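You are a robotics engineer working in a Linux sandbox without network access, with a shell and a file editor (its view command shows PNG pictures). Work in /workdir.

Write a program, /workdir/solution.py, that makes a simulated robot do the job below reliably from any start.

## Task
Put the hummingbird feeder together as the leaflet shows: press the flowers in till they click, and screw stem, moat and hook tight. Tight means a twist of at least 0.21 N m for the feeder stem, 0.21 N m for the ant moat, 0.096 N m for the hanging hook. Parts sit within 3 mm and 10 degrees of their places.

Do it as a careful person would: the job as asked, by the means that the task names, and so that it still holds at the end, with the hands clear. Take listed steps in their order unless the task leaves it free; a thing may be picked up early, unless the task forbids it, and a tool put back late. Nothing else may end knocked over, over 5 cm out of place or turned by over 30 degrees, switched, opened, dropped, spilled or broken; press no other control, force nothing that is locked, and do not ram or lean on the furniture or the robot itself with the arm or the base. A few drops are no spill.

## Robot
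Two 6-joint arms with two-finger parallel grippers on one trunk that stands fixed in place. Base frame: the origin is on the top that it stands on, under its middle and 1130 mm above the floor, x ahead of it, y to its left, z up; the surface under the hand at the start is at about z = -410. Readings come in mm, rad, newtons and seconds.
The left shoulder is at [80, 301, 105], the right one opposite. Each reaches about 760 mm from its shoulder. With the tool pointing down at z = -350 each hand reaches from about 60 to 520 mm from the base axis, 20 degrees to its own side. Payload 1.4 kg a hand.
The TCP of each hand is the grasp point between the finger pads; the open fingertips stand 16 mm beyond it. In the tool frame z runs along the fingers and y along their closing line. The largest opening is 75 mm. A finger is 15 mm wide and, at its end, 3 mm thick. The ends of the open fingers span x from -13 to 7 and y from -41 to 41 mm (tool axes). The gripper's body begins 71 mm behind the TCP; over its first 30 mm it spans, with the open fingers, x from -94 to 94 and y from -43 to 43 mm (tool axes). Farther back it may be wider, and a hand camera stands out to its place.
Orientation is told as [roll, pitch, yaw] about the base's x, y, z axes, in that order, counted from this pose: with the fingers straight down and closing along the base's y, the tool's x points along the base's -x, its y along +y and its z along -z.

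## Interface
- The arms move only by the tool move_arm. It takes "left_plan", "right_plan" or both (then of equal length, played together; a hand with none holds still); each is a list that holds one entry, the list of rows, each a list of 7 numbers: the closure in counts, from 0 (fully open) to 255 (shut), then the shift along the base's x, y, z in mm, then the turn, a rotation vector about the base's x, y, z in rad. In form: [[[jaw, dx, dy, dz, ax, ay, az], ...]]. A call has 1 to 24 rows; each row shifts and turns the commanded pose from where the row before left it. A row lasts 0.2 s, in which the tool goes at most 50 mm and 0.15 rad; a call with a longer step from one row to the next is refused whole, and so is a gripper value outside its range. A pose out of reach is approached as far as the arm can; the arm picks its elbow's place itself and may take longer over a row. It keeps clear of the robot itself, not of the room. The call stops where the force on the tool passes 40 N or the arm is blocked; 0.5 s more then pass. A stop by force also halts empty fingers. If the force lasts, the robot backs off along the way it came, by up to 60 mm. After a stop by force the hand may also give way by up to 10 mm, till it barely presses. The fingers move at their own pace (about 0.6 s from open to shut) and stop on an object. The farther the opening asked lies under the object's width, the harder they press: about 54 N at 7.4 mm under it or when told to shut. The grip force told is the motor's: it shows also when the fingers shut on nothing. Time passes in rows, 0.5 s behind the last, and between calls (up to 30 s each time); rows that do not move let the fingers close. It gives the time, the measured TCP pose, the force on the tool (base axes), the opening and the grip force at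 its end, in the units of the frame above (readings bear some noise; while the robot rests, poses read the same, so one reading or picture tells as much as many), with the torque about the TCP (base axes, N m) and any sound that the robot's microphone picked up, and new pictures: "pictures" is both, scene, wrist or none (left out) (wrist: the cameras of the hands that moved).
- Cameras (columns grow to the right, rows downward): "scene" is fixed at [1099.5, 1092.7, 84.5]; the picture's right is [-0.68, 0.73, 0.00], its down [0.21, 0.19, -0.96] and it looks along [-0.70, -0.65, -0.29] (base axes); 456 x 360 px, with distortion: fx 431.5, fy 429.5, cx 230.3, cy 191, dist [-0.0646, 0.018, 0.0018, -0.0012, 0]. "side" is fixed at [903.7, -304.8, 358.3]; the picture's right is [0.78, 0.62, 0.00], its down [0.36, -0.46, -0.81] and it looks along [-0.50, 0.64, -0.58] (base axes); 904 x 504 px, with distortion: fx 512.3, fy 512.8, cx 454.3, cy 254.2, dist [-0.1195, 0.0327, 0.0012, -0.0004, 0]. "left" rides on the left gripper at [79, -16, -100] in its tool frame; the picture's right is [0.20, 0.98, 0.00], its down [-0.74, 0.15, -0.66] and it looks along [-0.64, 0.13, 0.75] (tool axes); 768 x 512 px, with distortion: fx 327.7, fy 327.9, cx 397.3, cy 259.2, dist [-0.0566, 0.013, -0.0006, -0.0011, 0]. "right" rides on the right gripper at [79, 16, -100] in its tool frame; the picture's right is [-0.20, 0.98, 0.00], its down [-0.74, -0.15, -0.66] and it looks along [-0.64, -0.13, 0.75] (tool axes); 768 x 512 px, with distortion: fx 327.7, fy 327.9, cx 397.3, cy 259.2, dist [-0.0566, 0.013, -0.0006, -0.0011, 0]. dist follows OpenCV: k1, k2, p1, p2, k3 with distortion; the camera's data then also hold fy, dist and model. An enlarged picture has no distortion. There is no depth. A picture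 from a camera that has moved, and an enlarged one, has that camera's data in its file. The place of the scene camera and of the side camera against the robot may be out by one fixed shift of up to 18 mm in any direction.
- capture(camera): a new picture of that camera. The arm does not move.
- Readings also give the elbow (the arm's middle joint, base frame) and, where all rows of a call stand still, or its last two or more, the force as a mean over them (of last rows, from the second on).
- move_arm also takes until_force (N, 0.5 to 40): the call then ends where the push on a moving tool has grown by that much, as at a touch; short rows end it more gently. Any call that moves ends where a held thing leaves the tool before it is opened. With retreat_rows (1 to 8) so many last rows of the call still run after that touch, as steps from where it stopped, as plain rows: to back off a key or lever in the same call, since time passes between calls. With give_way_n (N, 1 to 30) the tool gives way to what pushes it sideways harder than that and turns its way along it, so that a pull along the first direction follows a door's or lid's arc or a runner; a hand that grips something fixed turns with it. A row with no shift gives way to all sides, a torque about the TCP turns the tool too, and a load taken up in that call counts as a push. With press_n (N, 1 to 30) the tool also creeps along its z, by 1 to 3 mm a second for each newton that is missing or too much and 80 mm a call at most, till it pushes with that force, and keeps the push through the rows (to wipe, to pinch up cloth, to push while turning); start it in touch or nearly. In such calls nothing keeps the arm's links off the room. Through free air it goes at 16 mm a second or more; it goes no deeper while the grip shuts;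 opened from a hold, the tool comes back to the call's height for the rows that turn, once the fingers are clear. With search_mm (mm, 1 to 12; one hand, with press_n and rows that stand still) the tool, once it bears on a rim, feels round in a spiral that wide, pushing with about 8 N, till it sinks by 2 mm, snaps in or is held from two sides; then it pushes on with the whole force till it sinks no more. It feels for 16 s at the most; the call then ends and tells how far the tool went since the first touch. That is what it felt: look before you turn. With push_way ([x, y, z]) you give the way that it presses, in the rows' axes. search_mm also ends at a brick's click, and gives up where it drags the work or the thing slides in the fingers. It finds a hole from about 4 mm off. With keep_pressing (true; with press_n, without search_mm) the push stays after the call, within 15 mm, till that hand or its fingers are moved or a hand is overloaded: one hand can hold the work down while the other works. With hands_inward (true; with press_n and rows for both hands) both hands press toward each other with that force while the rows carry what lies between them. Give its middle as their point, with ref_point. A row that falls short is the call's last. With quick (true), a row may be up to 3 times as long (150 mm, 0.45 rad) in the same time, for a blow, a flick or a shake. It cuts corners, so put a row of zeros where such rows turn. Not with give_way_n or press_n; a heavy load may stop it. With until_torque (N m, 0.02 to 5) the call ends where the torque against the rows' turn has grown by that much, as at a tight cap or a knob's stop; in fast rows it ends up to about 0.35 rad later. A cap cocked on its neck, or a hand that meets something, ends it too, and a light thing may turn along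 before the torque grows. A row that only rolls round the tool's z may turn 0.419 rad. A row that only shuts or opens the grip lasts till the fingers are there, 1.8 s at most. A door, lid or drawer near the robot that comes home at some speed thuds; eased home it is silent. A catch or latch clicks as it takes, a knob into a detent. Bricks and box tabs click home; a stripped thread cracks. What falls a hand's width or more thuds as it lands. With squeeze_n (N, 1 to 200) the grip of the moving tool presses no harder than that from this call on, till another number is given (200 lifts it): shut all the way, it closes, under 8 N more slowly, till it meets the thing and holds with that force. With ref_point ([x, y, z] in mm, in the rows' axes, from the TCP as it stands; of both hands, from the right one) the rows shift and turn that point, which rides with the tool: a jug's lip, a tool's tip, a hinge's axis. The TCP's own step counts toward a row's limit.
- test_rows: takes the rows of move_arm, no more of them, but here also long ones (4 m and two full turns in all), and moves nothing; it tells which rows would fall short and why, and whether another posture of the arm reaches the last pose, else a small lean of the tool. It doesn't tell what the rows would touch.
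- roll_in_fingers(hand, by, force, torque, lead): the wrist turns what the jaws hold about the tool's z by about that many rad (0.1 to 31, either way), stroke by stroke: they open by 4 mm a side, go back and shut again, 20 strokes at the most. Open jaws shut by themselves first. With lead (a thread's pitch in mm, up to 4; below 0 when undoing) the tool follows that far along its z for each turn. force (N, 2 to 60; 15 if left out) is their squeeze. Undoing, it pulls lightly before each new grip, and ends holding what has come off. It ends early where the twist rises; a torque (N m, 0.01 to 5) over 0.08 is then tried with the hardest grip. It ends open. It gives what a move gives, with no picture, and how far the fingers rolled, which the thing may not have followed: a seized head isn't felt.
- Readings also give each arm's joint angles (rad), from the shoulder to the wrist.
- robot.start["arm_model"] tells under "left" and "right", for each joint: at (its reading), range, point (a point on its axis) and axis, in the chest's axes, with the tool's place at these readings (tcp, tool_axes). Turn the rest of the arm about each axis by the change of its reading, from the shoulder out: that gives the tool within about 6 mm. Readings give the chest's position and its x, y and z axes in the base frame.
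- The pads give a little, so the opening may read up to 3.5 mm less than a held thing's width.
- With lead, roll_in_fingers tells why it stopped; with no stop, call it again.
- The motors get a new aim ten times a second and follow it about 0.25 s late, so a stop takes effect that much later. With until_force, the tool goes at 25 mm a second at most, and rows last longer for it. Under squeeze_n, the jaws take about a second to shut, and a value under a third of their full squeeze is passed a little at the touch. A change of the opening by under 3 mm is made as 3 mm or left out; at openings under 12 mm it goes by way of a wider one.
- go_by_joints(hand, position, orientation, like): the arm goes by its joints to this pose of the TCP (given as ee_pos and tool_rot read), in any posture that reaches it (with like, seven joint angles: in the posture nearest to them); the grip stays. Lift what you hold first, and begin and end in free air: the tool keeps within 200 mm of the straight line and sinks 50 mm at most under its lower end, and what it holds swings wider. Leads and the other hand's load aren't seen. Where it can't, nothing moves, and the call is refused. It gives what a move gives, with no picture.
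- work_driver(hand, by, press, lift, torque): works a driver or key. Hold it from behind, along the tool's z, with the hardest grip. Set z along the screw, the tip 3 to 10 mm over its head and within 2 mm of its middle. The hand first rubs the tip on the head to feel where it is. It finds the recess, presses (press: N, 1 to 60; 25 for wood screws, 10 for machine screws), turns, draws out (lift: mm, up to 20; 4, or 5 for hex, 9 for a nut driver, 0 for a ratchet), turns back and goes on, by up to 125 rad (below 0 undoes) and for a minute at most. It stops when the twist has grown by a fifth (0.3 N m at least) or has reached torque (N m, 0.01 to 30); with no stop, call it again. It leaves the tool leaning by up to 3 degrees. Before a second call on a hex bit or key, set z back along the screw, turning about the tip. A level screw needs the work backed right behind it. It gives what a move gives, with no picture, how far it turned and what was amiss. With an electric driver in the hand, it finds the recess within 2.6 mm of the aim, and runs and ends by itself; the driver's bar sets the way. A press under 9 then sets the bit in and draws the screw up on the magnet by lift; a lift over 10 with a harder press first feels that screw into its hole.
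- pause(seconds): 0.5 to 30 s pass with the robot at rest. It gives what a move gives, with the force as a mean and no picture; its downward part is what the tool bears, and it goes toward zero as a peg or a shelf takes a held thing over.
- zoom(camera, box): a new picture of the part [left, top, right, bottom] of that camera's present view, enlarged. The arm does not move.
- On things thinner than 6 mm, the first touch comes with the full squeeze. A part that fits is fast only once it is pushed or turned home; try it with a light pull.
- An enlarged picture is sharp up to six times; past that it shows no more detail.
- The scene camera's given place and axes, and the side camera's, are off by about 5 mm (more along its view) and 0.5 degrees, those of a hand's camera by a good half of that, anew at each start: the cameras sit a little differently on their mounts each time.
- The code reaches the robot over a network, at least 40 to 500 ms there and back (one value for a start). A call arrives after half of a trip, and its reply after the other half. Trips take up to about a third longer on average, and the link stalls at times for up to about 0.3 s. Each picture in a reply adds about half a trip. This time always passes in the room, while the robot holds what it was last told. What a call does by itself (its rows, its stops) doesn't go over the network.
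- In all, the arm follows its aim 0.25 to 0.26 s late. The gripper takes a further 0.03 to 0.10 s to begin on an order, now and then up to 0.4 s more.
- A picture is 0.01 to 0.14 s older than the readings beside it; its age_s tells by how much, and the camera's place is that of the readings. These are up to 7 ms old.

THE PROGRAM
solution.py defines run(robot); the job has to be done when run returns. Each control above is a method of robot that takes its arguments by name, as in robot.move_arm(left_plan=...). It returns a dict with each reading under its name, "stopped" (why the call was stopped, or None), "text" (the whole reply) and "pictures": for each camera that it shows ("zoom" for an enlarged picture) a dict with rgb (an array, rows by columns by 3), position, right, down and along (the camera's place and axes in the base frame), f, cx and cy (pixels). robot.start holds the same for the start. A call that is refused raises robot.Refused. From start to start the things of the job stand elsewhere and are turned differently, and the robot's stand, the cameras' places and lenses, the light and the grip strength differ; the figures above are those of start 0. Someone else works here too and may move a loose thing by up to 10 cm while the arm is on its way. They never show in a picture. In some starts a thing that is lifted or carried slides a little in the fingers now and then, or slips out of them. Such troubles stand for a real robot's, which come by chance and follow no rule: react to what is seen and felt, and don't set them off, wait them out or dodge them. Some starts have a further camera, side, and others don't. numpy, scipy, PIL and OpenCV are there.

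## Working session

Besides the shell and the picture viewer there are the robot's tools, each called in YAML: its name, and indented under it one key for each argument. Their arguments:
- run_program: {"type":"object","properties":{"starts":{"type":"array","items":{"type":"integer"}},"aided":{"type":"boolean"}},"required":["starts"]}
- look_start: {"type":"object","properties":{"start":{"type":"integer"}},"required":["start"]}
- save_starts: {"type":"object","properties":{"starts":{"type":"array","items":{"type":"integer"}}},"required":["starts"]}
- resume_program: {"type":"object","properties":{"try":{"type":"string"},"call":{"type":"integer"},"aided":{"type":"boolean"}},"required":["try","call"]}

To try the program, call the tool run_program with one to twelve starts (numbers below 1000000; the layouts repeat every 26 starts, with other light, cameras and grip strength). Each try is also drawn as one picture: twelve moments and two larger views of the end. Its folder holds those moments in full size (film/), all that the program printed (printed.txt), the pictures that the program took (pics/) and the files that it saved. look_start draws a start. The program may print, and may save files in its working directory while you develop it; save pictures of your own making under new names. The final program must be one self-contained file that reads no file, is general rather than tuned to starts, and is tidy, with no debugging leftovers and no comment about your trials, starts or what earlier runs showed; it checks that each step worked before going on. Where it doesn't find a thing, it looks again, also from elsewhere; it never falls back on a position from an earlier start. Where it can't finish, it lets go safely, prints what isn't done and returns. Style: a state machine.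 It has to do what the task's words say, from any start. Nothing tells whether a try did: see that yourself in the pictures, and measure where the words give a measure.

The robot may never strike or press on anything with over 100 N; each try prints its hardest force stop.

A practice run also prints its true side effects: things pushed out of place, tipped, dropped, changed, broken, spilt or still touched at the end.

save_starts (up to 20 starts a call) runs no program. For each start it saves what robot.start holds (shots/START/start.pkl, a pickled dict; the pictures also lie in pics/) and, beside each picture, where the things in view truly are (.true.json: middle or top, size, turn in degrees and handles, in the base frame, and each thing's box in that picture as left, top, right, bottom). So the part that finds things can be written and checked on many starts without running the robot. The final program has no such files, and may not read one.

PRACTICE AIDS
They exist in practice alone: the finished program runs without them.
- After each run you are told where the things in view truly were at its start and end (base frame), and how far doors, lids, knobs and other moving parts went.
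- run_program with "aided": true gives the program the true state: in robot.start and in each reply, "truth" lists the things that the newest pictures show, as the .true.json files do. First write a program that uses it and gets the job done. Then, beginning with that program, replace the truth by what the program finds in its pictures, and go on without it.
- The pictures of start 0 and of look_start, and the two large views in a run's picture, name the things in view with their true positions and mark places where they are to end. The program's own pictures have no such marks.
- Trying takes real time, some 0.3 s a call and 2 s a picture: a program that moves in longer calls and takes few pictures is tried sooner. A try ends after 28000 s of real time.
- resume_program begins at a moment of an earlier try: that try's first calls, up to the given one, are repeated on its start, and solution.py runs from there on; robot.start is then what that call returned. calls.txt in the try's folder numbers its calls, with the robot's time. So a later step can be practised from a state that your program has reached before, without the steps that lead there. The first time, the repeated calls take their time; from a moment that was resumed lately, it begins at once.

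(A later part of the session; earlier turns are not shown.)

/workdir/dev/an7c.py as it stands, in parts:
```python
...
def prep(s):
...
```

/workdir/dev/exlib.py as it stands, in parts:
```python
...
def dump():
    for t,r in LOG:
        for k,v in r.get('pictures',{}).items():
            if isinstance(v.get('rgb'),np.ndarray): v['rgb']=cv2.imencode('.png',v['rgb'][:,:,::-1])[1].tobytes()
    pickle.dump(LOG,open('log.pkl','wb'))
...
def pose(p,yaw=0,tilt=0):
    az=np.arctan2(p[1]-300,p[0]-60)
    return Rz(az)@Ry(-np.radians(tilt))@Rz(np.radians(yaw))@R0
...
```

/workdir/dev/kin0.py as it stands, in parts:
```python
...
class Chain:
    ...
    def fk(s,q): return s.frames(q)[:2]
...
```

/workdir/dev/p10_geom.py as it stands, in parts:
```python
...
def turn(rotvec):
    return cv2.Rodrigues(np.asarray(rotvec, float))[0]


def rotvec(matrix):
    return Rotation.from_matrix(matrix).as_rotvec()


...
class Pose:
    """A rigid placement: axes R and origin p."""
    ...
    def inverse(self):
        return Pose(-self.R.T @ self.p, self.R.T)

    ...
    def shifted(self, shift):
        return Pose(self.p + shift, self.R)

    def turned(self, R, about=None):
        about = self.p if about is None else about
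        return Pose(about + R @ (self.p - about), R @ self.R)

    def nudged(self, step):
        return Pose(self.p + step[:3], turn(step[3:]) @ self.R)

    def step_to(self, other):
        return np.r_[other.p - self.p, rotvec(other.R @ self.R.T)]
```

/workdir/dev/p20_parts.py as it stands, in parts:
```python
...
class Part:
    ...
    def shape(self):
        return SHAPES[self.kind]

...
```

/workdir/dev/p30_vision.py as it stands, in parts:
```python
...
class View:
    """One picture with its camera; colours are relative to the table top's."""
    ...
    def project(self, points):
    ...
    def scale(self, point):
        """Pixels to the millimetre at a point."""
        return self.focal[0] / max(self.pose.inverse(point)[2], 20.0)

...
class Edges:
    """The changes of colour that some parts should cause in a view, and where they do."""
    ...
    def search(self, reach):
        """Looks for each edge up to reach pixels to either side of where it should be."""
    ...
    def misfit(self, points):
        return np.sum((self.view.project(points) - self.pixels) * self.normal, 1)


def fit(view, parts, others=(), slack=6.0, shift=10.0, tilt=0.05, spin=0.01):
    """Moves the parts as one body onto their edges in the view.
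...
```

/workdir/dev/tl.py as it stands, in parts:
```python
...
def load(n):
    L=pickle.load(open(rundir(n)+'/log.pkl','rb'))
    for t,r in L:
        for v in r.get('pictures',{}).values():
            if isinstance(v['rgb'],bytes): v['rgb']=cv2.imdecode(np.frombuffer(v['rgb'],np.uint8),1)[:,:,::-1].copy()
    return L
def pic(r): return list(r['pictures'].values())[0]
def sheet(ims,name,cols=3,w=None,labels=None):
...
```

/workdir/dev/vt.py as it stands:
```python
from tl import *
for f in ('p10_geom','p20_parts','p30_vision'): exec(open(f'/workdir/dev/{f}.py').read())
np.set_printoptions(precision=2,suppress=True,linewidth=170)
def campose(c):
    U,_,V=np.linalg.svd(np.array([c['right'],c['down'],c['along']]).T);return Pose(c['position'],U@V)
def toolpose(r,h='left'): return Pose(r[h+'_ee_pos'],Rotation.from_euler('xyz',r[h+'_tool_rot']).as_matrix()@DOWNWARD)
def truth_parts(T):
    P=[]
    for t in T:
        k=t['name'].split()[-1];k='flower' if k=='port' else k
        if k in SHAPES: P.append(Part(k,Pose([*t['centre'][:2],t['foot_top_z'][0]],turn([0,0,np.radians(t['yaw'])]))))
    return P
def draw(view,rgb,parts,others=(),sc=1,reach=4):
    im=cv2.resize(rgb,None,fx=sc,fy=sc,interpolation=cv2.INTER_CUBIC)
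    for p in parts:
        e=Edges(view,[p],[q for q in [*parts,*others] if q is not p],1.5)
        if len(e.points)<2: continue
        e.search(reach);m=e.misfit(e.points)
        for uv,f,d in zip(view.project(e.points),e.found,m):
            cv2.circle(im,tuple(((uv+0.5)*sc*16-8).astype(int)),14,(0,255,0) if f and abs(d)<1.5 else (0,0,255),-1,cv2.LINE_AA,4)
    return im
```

```bash
cd /workdir/dev; cat > an7d.py <<'E'
from an7c import *
def bundle(s):
    D,C,mount,n=prep(s);off=np.zeros((n,3))
    for d in D: d['pose']=Pose(*d['true']);d['tcp']=toolpose(d['r']).p
    def r1(d,pose,off):
        d['v'].pose=pose;return np.sum((d['v'].project(d['X']+off[d['k']])-d['U'])*d['N'],1)
    for it in range(6):
        N=len(D)*6+2*n;H=np.zeros((N,N));g=np.zeros(N);allr=[]
        for i,d in enumerate(D):
            e=r1(d,d['pose'],off);w=d['W']/(1+(e/0.7)**2)
            J=np.zeros((len(e),N))
            for j in range(6): J[:,6*i+j]=(r1(d,d['pose'].nudged(np.eye(6)[j]*1e-5),off)-e)/1e-5
            for j in range(2):
                de=(r1(d,d['pose'],off+np.eye(3)[j]*1e-3)-e)/1e-3;J[np.arange(len(e)),6*len(D)+2*d['k']+j]=de
            H+=J.T@(w[:,None]*J);g+=J.T@(w*e);allr.append(e);Jv=J[:,6*i:6*i+6];d['H']=Jv.T@(w[:,None]*Jv)
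        idx=np.arange(6*len(D),N);H[idx,idx]+=1/0.3**2;g[idx]+=off[:,:2].ravel()/0.3**2
        x=-np.linalg.solve(H,g)
        for i,d in enumerate(D): d['pose']=d['pose'].nudged(x[6*i:6*i+6])
        off[:,:2]+=x[idx].reshape(-1,2)
    print(s,'floor',np.mean(np.minimum(np.abs(np.concatenate(allr)),3)).round(3),'max off',np.abs(off).max().round(2))
    return D,C,mount
if __name__=='__main__':
    B={s:bundle(s) for s in O}
    for s in B:
        for d in B[s][0]: d.pop('v');d['pose']=(d['pose'].p,d['pose'].R)
        B[s]=(B[s][0],B[s][1],(B[s][2].p,B[s][2].R))
    pickle.dump(B,open('b7.pkl','wb'))
E
python3 an7d.py; cat > an7e.py <<'E'
from vt import *
from scipy.optimize import least_squares
B=pickle.load(open('b7.pkl','rb'))
def solve(s,key,feat,show=False,base=False):
    D,C,mount=B[s];mount=Pose(*mount);nf=feat(D[0]).shape[1]
    def err(x,d):
        T=Pose(*C.fk(d[key]+x[:6]+feat(d)@x[18:]))
        if base: T=Pose(x[12:15],turn(x[15:18]))@T
        return (T@mount.nudged(x[6:12])).step_to(Pose(*d['pose']))
    Ws=[np.linalg.cholesky(np.linalg.inv(np.linalg.inv(d['H'])*2+np.diag([.3]*3+[.002]*3)**2)).T for d in D]
    def res(x): return np.concatenate([W@err(x,d) for d,W in zip(D,Ws)]+[x[:6]/0.1,x[6:9]/3,x[9:12]/0.1,x[12:15]/3,x[15:18]/0.02,x[18:]/0.1])
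    r=least_squares(res,np.zeros(18+nf),x_scale='jac');x=r.x
    E=np.array([err(x,d) for d in D])
    # error at a point 150 mm in front of camera
    Et=np.array([e[:3]+np.cross(e[3:],d['tcp']-[0,0,40]-d['pose'][0]) for e,d in zip(E,D)])
    print(s,key,'chi',np.sqrt(np.mean(r.fun**2)).round(2),'tcp',Et.std(0),'rot',np.degrees(E[:,3:].std(0)),'off',np.degrees(x[:6]),'mnt',x[6:9],np.degrees(x[9:12]),'f',x[18:]*1000,*((x[12:15],np.degrees(x[15:18])) if base else ()))
    if show:
        for d,e,t in zip(D,E,Et): print(d['qj'],(d['qc']-d['qe'])*1000,t,np.degrees(e[3:]))
none=lambda d:np.zeros((6,0))
sag=lambda d:np.diag(d['tg'])[:,1:4]
sb=lambda d:np.c_[sag(d),np.diag(np.tanh((d['qc']-d['qe'])/0.003))]
gain=lambda d:np.c_[sb(d),np.diag(d['qj']-[0,1.2,1.5,0.3,1.57,0])]
if __name__=='__main__':
  for s in B:
    solve(s,'qe',none);solve(s,'qe',sag);solve(s,'qe',sb);solve(s,'qk',sb);solve(s,'qe',sb,base=True);solve(s,'qe',gain)
E
python3 an7e.py
```

```text
0 floor 0.533 max off 0.88
29 floor 0.578 max off 0.7
58 floor 0.605 max off 0.65
87 floor 0.576 max off 0.75
0 qe chi 2.98 tcp [1.42 3.34 2.04] rot [0.44 0.32 0.2 ] off [-0.13  0.01  0.59 -1.34 -0.89 -1.28] mnt [ 2.23 -0.27  0.12] [-0.81  0.15  1.  ] f []
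0 qe chi 2.91 tcp [1.35 3.2  2.03] rot [0.46 0.3  0.2 ] off [-0.12  0.08  0.48 -1.57 -0.94 -1.34] mnt [ 2.11 -0.24  0.74] [-0.85  0.14  0.94] f [-0.5   2.37  8.59]
0 qe chi 2.41 tcp [1.17 2.3  2.04] rot [0.43 0.28 0.22] off [ 0.03 -0.28  0.58 -1.38 -0.87 -1.45] mnt [ 1.32 -0.09  1.93] [-0.82  0.03  0.73] f [-0.22  2.42  8.99 -6.61  0.73  1.25 -0.2   1.79 -1.09]
0 qk chi 2.43 tcp [1.05 2.39 1.97] rot [0.44 0.27 0.23] off [-0.02  0.03  0.4  -1.46 -0.74 -1.32] mnt [ 1.8  -0.2   1.05] [-0.7   0.11  0.91] f [-0.45  2.53  9.66 -6.81  0.39  0.88  0.03  1.95 -1.09]
0 qe chi 0.7 tcp [0.76 0.67 0.91] rot [0.2  0.23 0.11] off [-0.28  0.62  0.49 -0.92 -0.   -1.45] mnt [ 1.69 -0.16  3.17] [-0.35 -0.19  0.86] f [ 0.35  0.8  11.06 -2.8  -0.41  0.18  0.33 -0.69 -0.84] [ 0.25  0.   -0.67] [-0.2  -1.41 -0.16]
0 qe chi 2.0 tcp [1.1  1.14 2.04] rot [0.4  0.28 0.36] off [-0.22 -0.14 -0.06 -1.04 -0.79 -1.2 ] mnt [ 1.07 -0.13  0.99] [-0.78 -0.05  1.02] f [   0.12    3.56    4.95   -2.72    0.65    0.82   -0.59    0.87   -2.44  -14.83    2.97    5.84    0.06 -101.22    4.61]
29 qe chi 2.8 tcp [2.42 3.19 2.96] rot [0.55 0.42 0.2 ] off [ 0.07  0.03  0.47 -1.03 -0.08 -0.44] mnt [ 1.23 -0.24 -1.42] [-1.56 -0.17  1.02] f []
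29 qe chi 2.72 tcp [2.31 3.04 3.08] rot [0.55 0.39 0.2 ] off [ 0.01 -1.61  0.9  -0.9  -0.24 -0.4 ] mnt [ 1.34 -0.28  2.36] [-1.71 -0.24  1.12] f [ 1.46  0.46 13.89]
29 qe chi 2.36 tcp [2.15 2.18 3.11] rot [0.55 0.42 0.24] off [ 0.15 -2.7   1.25 -0.55 -0.23 -0.33] mnt [ 1.08 -0.25  5.38] [-1.77 -0.36  1.15] f [ 2.4  -0.29 18.77 -6.88 -0.06  0.79 -1.5   0.57 -0.26]
29 qk chi 2.32 tcp [1.86 2.23 3.07] rot [0.54 0.4  0.25] off [ 0.13 -2.2   0.96 -0.61 -0.13 -0.37] mnt [ 1.44 -0.3   4.21] [-1.65 -0.35  1.13] f [ 1.98  0.19 19.06 -7.13  0.04  0.75 -1.24  0.72 -0.33]
29 qe chi 0.71 tcp [1.34 1.29 2.  ] rot [0.37 0.37 0.13] off [ 0.15 -0.03  0.45 -0.6   1.34 -1.21] mnt [0.29 0.09 1.41] [-0.6  -0.24  0.21] f [ 0.88  0.48 14.69 -2.44 -0.51 -0.    0.23 -1.05 -0.72] [-0.46 -2.58 -1.81] [-0.27 -1.38 -0.01]
29 qe chi 2.08 tcp [2.15 1.56 3.08] rot [0.5  0.42 0.32] off [ 0.04 -3.18  1.21 -0.24  0.02 -0.31] mnt [ 0.74 -0.2   4.81] [-1.57 -0.52  1.07] f [   3.76   -2.76   23.91   -2.18   -0.37    0.76   -1.14   -0.6    -0.55  -12.76   -5.99    0.23    7.02 -201.75    1.63]
58 qe chi 2.83 tcp [2.73 2.76 1.43] rot [0.35 0.34 0.18] off [-1.08  0.77 -0.96  0.03 -1.73  6.2 ] mnt [-1.49 -0.66  0.9 ] [-0.33  0.4   0.45] f []
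58 qe chi 2.77 tcp [2.7  2.67 1.46] rot [0.36 0.31 0.18] off [-1.06  1.6  -1.24 -0.31 -1.78  6.14] mnt [-1.78 -0.61  0.25] [-0.38  0.42  0.38] f [-1.37  2.81  5.47]
58 qe chi 2.48 tcp [2.5  2.14 1.45] rot [0.36 0.31 0.22] off [-0.88  1.62 -1.22 -0.3  -1.62  5.93] mnt [-2.43 -0.45 -0.04] [-0.25  0.43 -0.03] f [-1.31  2.79  6.4  -5.94 -0.5  -1.11 -0.53 -0.97 -0.13]
58 qk chi 2.27 tcp [2.18 1.96 1.46] rot [0.34 0.3  0.21] off [-0.86  1.86 -1.19 -0.35 -1.75  5.93] mnt [-2.99 -0.37 -0.46] [-0.36  0.33 -0.04] f [-1.6   3.03  6.99 -5.55 -0.38 -0.94 -0.38 -1.08 -0.25]
58 qe chi 0.73 tcp [0.75 0.61 0.81] rot [0.18 0.24 0.17] off [-0.6   0.99 -0.34 -0.   -1.56  7.06] mnt [-0.72 -0.91  4.23] [-0.5  -0.06  0.75] f [-0.19  1.49 12.12 -2.19 -0.35 -0.28 -0.09 -0.94 -0.51] [1.74 7.54 0.43] [-0.24 -0.92 -0.14]
58 qe chi 2.12 tcp [2.09 1.14 1.4 ] rot [0.32 0.31 0.36] off [-0.98  1.29 -2.15  0.29 -1.46  6.12] mnt [-1.94 -0.55 -1.36] [-0.15  0.24  0.13] f [   0.09    3.93   -3.11   -2.39   -0.82   -1.39   -0.45   -1.11   -1.04  -12.82   -2.73    6.68   -5.13 -111.7     3.78]
87 qe chi 1.61 tcp [1.21 1.22 1.65] rot [0.32 0.26 0.19] off [-0.73  0.37 -0.36 -0.58 -1.36 -1.26] mnt [ 1.33  0.16 -2.46] [ 0.01 -0.15 -1.38] f []
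87 qe chi 1.5 tcp [1.13 1.11 1.65] rot [0.33 0.24 0.19] off [-0.7   0.81 -0.55 -0.92 -1.43 -1.35] mnt [ 1.03  0.23 -2.61] [-0.05 -0.15 -1.49] f [-0.92  2.88  7.76]
87 qe chi 1.41 tcp [1.06 1.07 1.64] rot [0.32 0.24 0.17] off [-0.63  0.58 -0.5  -0.81 -1.36 -1.36] mnt [ 0.95  0.25 -2.3 ] [ 0.01 -0.17 -1.57] f [-0.6   2.41  8.89 -2.15 -0.18  0.2   0.96 -0.07 -0.94]
87 qk chi 1.35 tcp [1.05 0.9  1.72] rot [0.31 0.24 0.16] off [-0.7   0.53 -0.35 -0.82 -1.35 -1.19] mnt [ 0.22  0.3  -2.3 ] [ 0.03 -0.25 -1.34] f [-0.53  2.39 11.46 -1.61 -0.28  0.05  1.04 -0.31 -1.16]
87 qe chi 0.82 tcp [0.89 0.88 0.93] rot [0.21 0.25 0.16] off [ 0.02  1.13 -0.81 -0.56 -1.08 -0.98] mnt [0.13 0.28 0.18] [-0.04 -0.07 -1.28] f [-0.14  1.18 13.08 -1.48 -0.56 -0.04  0.78 -0.75 -0.59] [-0.49  1.11  0.89] [-0.17 -0.97  0.53]
87 qe chi 1.29 tcp [0.94 0.88 1.61] rot [0.32 0.26 0.19] off [-0.69  1.   -0.12 -0.99 -1.32 -1.3 ] mnt [ 0.36  0.31 -1.64] [ 0.03 -0.11 -1.51] f [ -1.64   1.85  15.54  -1.16  -0.14   0.37   1.32  -0.44  -0.95  -4.92   5.88  -1.21   5.46 -61.02  -1.02]
```

```bash
cd /workdir/dev
cat > an5.py <<'E'
from vt import *
import sys
L=load(5);D=dict(L);S=pickle.load(open('/workdir/shots/0/start.pkl','rb'))
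T=json.load(open('/workdir/shots/0/pics/000_side.true.json'))['things'] if (json:=__import__('json')) else 0
ims=[]
for n in sys.argv[1:]:
  for cam in ('wz','scene','side'):
    c=dict(pic(D[n+'_'+cam]));f=S['pictures'][cam] if cam!='wz' else pic(D[n+'_w'])
    for k in ('right','down','along'): c[k]=f[k]
    tb={'wz':(160,148,122),'scene':(165,145,115),'side':(150,140,118)}[cam]
    v=View(c,campose(c),tb);P=truth_parts(T);p=[q for q in P if q.kind==n][0];O=[q for q in P if q is not p]
    if cam=='wz':
        tp=toolpose(D[n+'_w']);v.pose=v.pose.turned(turn(tp.axis*0.04),tp.p)
    if cam=='scene': v.pose=v.pose.shifted(-5*v.pose.R[:,0]+v.pose.R[:,1])
    p0=p.pose
    sh,cov=fit(v,[p],O,slack=6,shift=6,tilt=0.03 if cam=='wz' else 0.008,spin=0.5 if n=='flower' else 0.01)
    print(n,cam,f'{sh:.2f}',p.pose.p-p0.p,np.degrees(rotvec(p.pose.R@p0.R.T)))
    e=Edges(v,[p],O,1.0);e.search(5);loc=p.pose.inverse(e.points);r=np.hypot(loc[:,0],loc[:,1])
    out=np.sign(np.sum(e.normal*(v.project(e.points)-v.project(p.pose([0,0,1]*loc))),1))
    m=-e.misfit(e.points)*out/v.scale(p.pose.p)
    key=np.c_[r.round(1),loc[:,2].round(1)]
    if n!='flower':
      u,cnt=np.unique(key,axis=0,return_counts=True)
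      print('   ',' '.join(f'({a},{b}):{np.median(m[ok]):+.2f}[{ok.sum()}]' for (a,b),k in zip(u,cnt) if k>5 and (ok:=(key==[a,b]).all(1)&e.found).sum()>3))
    im=draw(v,c['rgb'],[p],O,sc=1);cx=v.project(p.pose([0,0,15]))[0];h=im.shape[0];x0=int(np.clip(cx-h*0.6,0,im.shape[1]-h*1.2));ims.append(im[:,x0:x0+int(h*1.2)])
sheet(ims,'f1',3,600)
E
python3 an5.py dish ring guard cover shade moat stem hook flower >/tmp/o.txt; cat /tmp/o.txt; python3 an5.py dish flower hook >/dev/null
```

```text
dish wz 0.74 [-1.82  2.63 -0.04] [ 0.3  -0.07 -0.  ]
    (2.9,50.0):+0.08[9] (2.9,61.0):+0.14[11] (8.0,48.0):-0.24[23] (12.0,3.0):-0.34[32] (12.0,10.0):-0.28[24] (60.0,34.0):-0.16[190] (66.0,14.0):+0.41[10] (66.0,16.0):+0.64[167]
dish scene 0.11 [-0.46 -0.95 -1.32] [ 0.23 -0.26 -0.  ]
    (2.9,50.0):+0.17[4] (6.0,50.0):-0.50[5] (57.0,0.0):-0.92[77] (58.0,34.0):-0.27[14] (60.0,3.0):+2.16[10] (60.0,34.0):-0.37[116] (66.0,14.0):+0.28[19] (66.0,16.0):+0.37[16]
dish side 0.76 [-1.61  9.25 -4.94] [ 0.05 -0.02  0.  ]
    (2.9,50.0):+0.22[11] (2.9,61.0):-0.15[8] (8.0,48.0):-0.65[18] (12.0,3.0):-0.66[37] (12.0,10.0):-0.17[22] (60.0,3.0):-0.37[102] (60.0,34.0):-0.02[183] (66.0,14.0):+0.25[73] (66.0,16.0):+0.88[66]
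ring wz 0.62 [-5.68 -7.12  1.88] [-0.89  0.61 -0.  ]
    (60.6,0.0):+1.35[275] (60.6,11.0):+0.40[85] (66.0,0.0):-1.90[42] (66.0,10.0):-0.37[332] (86.0,0.0):+0.02[419] (90.0,4.0):+0.13[444]
ring scene 0.81 [ 6.56 -7.74 -1.31] [ 0.02 -0.08 -0.  ]
    (60.6,0.0):+0.28[164] (60.6,11.0):+0.59[155] (65.0,11.0):+0.28[38] (66.0,0.0):-0.38[170] (66.0,10.0):-0.20[39] (86.0,0.0):+0.20[144] (86.0,5.0):+0.11[229] (89.0,5.0):-0.24[233] (90.0,0.0):-0.21[245] (90.0,4.0):+0.14[68]
ring side 0.73 [-0.04  6.56 -2.93] [-0.14 -0.05  0.  ]
    (60.6,0.0):+0.74[187] (60.6,11.0):+1.04[171] (65.0,11.0):-0.28[80] (66.0,0.0):-0.60[180] (66.0,10.0):-0.34[210] (86.0,0.0):-0.19[260] (86.0,5.0):+0.08[239] (89.0,5.0):+0.13[125] (90.0,0.0):-0.01[253] (90.0,4.0):+0.16[283]
guard wz 0.97 [-0.56 -3.96  0.24] [-0.49  0.76  0.  ]
    (52.0,0.0):-0.04[119] (52.0,3.0):-0.01[208]
guard scene 0.87 [ 7.97 -7.56 -0.31] [ 0.32 -0.14  0.  ]
    (52.0,0.0):-0.14[155] (52.0,3.0):-0.06[174]
guard side 0.92 [ 1.83  6.62 -1.56] [-0.41 -0.18 -0.  ]
    (8.5,0.0):+0.74[11] (8.5,16.0):+0.37[11] (52.0,0.0):-0.10[149] (52.0,3.0):-0.05[177]
cover wz 0.94 [-3.49  7.78  3.89] [ 0.3   0.96 -0.  ]
    (8.5,6.0):+1.41[9] (8.5,24.0):+0.66[15] (64.0,6.0):-0.07[77] (64.0,9.0):+0.00[319]
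cover scene 0.88 [ 5.9  -6.18  1.41] [ 0.39 -0.37 -0.  ]
    (57.5,-0.0):-0.08[116] (63.0,10.0):-0.01[152] (64.0,6.0):+0.37[81] (64.0,9.0):+0.03[63]
cover side 0.99 [ 0.43  6.85 -1.  ] [ 0.02 -0.04  0.  ]
    (57.5,0.0):-0.19[61] (63.0,10.0):-0.03[118] (64.0,6.0):+0.16[130] (64.0,9.0):+0.03[126]
shade wz 0.85 [-5.2  10.4   7.62] [0.01 0.94 0.  ]
    (69.0,0.0):+0.00[146] (69.0,1.5):+0.00[224]
shade scene 0.63 [ 7.72 -4.19  2.63] [-0.17  0.46  0.  ]
    (13.0,34.0):-1.10[16] (69.0,0.0):-0.04[200] (69.0,1.5):+0.09[124]
shade side 0.88 [2.27 3.25 1.47] [ 0.04 -0.08 -0.  ]
    (69.0,-0.0):-0.04[204] (69.0,1.5):+0.04[211]
moat wz 0.73 [ 0.76 -6.22  0.82] [ 2.66  0.96 -0.  ]
    (2.0,39.0):+0.21[7] (2.9,29.0):-0.17[11] (2.9,38.0):+0.07[6] (23.5,26.0):+0.05[55] (24.0,3.0):+0.06[49] (24.0,25.5):-0.15[52]
moat scene 0.92 [ 6.44 -9.48 -1.53] [ 0.22  0.06 -0.  ]
    (2.0,39.0):+0.20[8] (2.9,29.0):-0.28[10] (21.0,0.0):+0.17[47] (23.5,26.0):-0.14[56] (24.0,3.0):-0.46[24] (24.0,25.5):+0.06[28]
moat side 0.98 [-0.6   7.4  -4.44] [0.1  0.08 0.  ]
    (2.9,29.0):+0.06[10] (2.9,38.0):-0.21[11] (24.0,3.0):-0.05[70] (24.0,25.5):-0.00[81]
stem wz 0.73 [ 3.25  1.76 -1.25] [ 0.47 -2.07 -0.  ]
    (2.9,85.0):-0.82[9] (2.9,96.0):+1.03[9] (11.0,73.0):-0.06[18] (11.0,75.0):+0.00[34] (12.5,0.0):+0.06[29] (13.0,15.0):-0.79[28]
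stem scene 0.07 [6.64 1.58 4.98] [ 0.09 -0.07 -0.  ]
    (2.9,85.0):-0.06[8] (11.0,75.0):+0.32[10] (12.5,0.0):+1.84[18] (13.0,15.0):+2.65[5]
stem side 0.97 [3.01 4.44 1.18] [0.1  0.04 0.  ]
    (2.9,85.0):-0.31[11] (2.9,96.0):-0.05[9] (4.0,85.0):-0.46[7] (11.0,73.0):+0.08[24] (11.0,75.0):-0.06[30] (12.5,-0.0):+0.06[38] (13.0,15.0):+0.12[34]
hook wz 0.95 [ 2.15  4.21 -3.3 ] [ 0.38 -0.12  0.  ]
    (1.8,27.0):-0.01[6] (9.7,0.0):+0.05[28] (10.0,12.5):+0.02[32]
hook scene 0.96 [  3.26 -11.35  -3.76] [ 0.23 -0.05 -0.  ]
    (1.8,27.0):+0.42[10] (9.7,0.0):-0.17[31] (10.0,12.5):-0.19[30]
hook side 0.95 [ 0.02  9.32 -4.53] [ 0.04 -0.29 -0.  ]
    (1.8,27.0):+0.34[8] (9.7,0.0):-0.13[29] (10.0,12.5):-0.16[30]
flower wz 0.78 [-2.76  4.88  2.09] [0.11 0.63 0.4 ]
flower scene 0.65 [ 3.52 -8.44 -1.65] [ 0.12 -0.1  -0.57]
flower side 0.77 [2.67 2.89 2.63] [-0.04 -0.11 -0.25]
```

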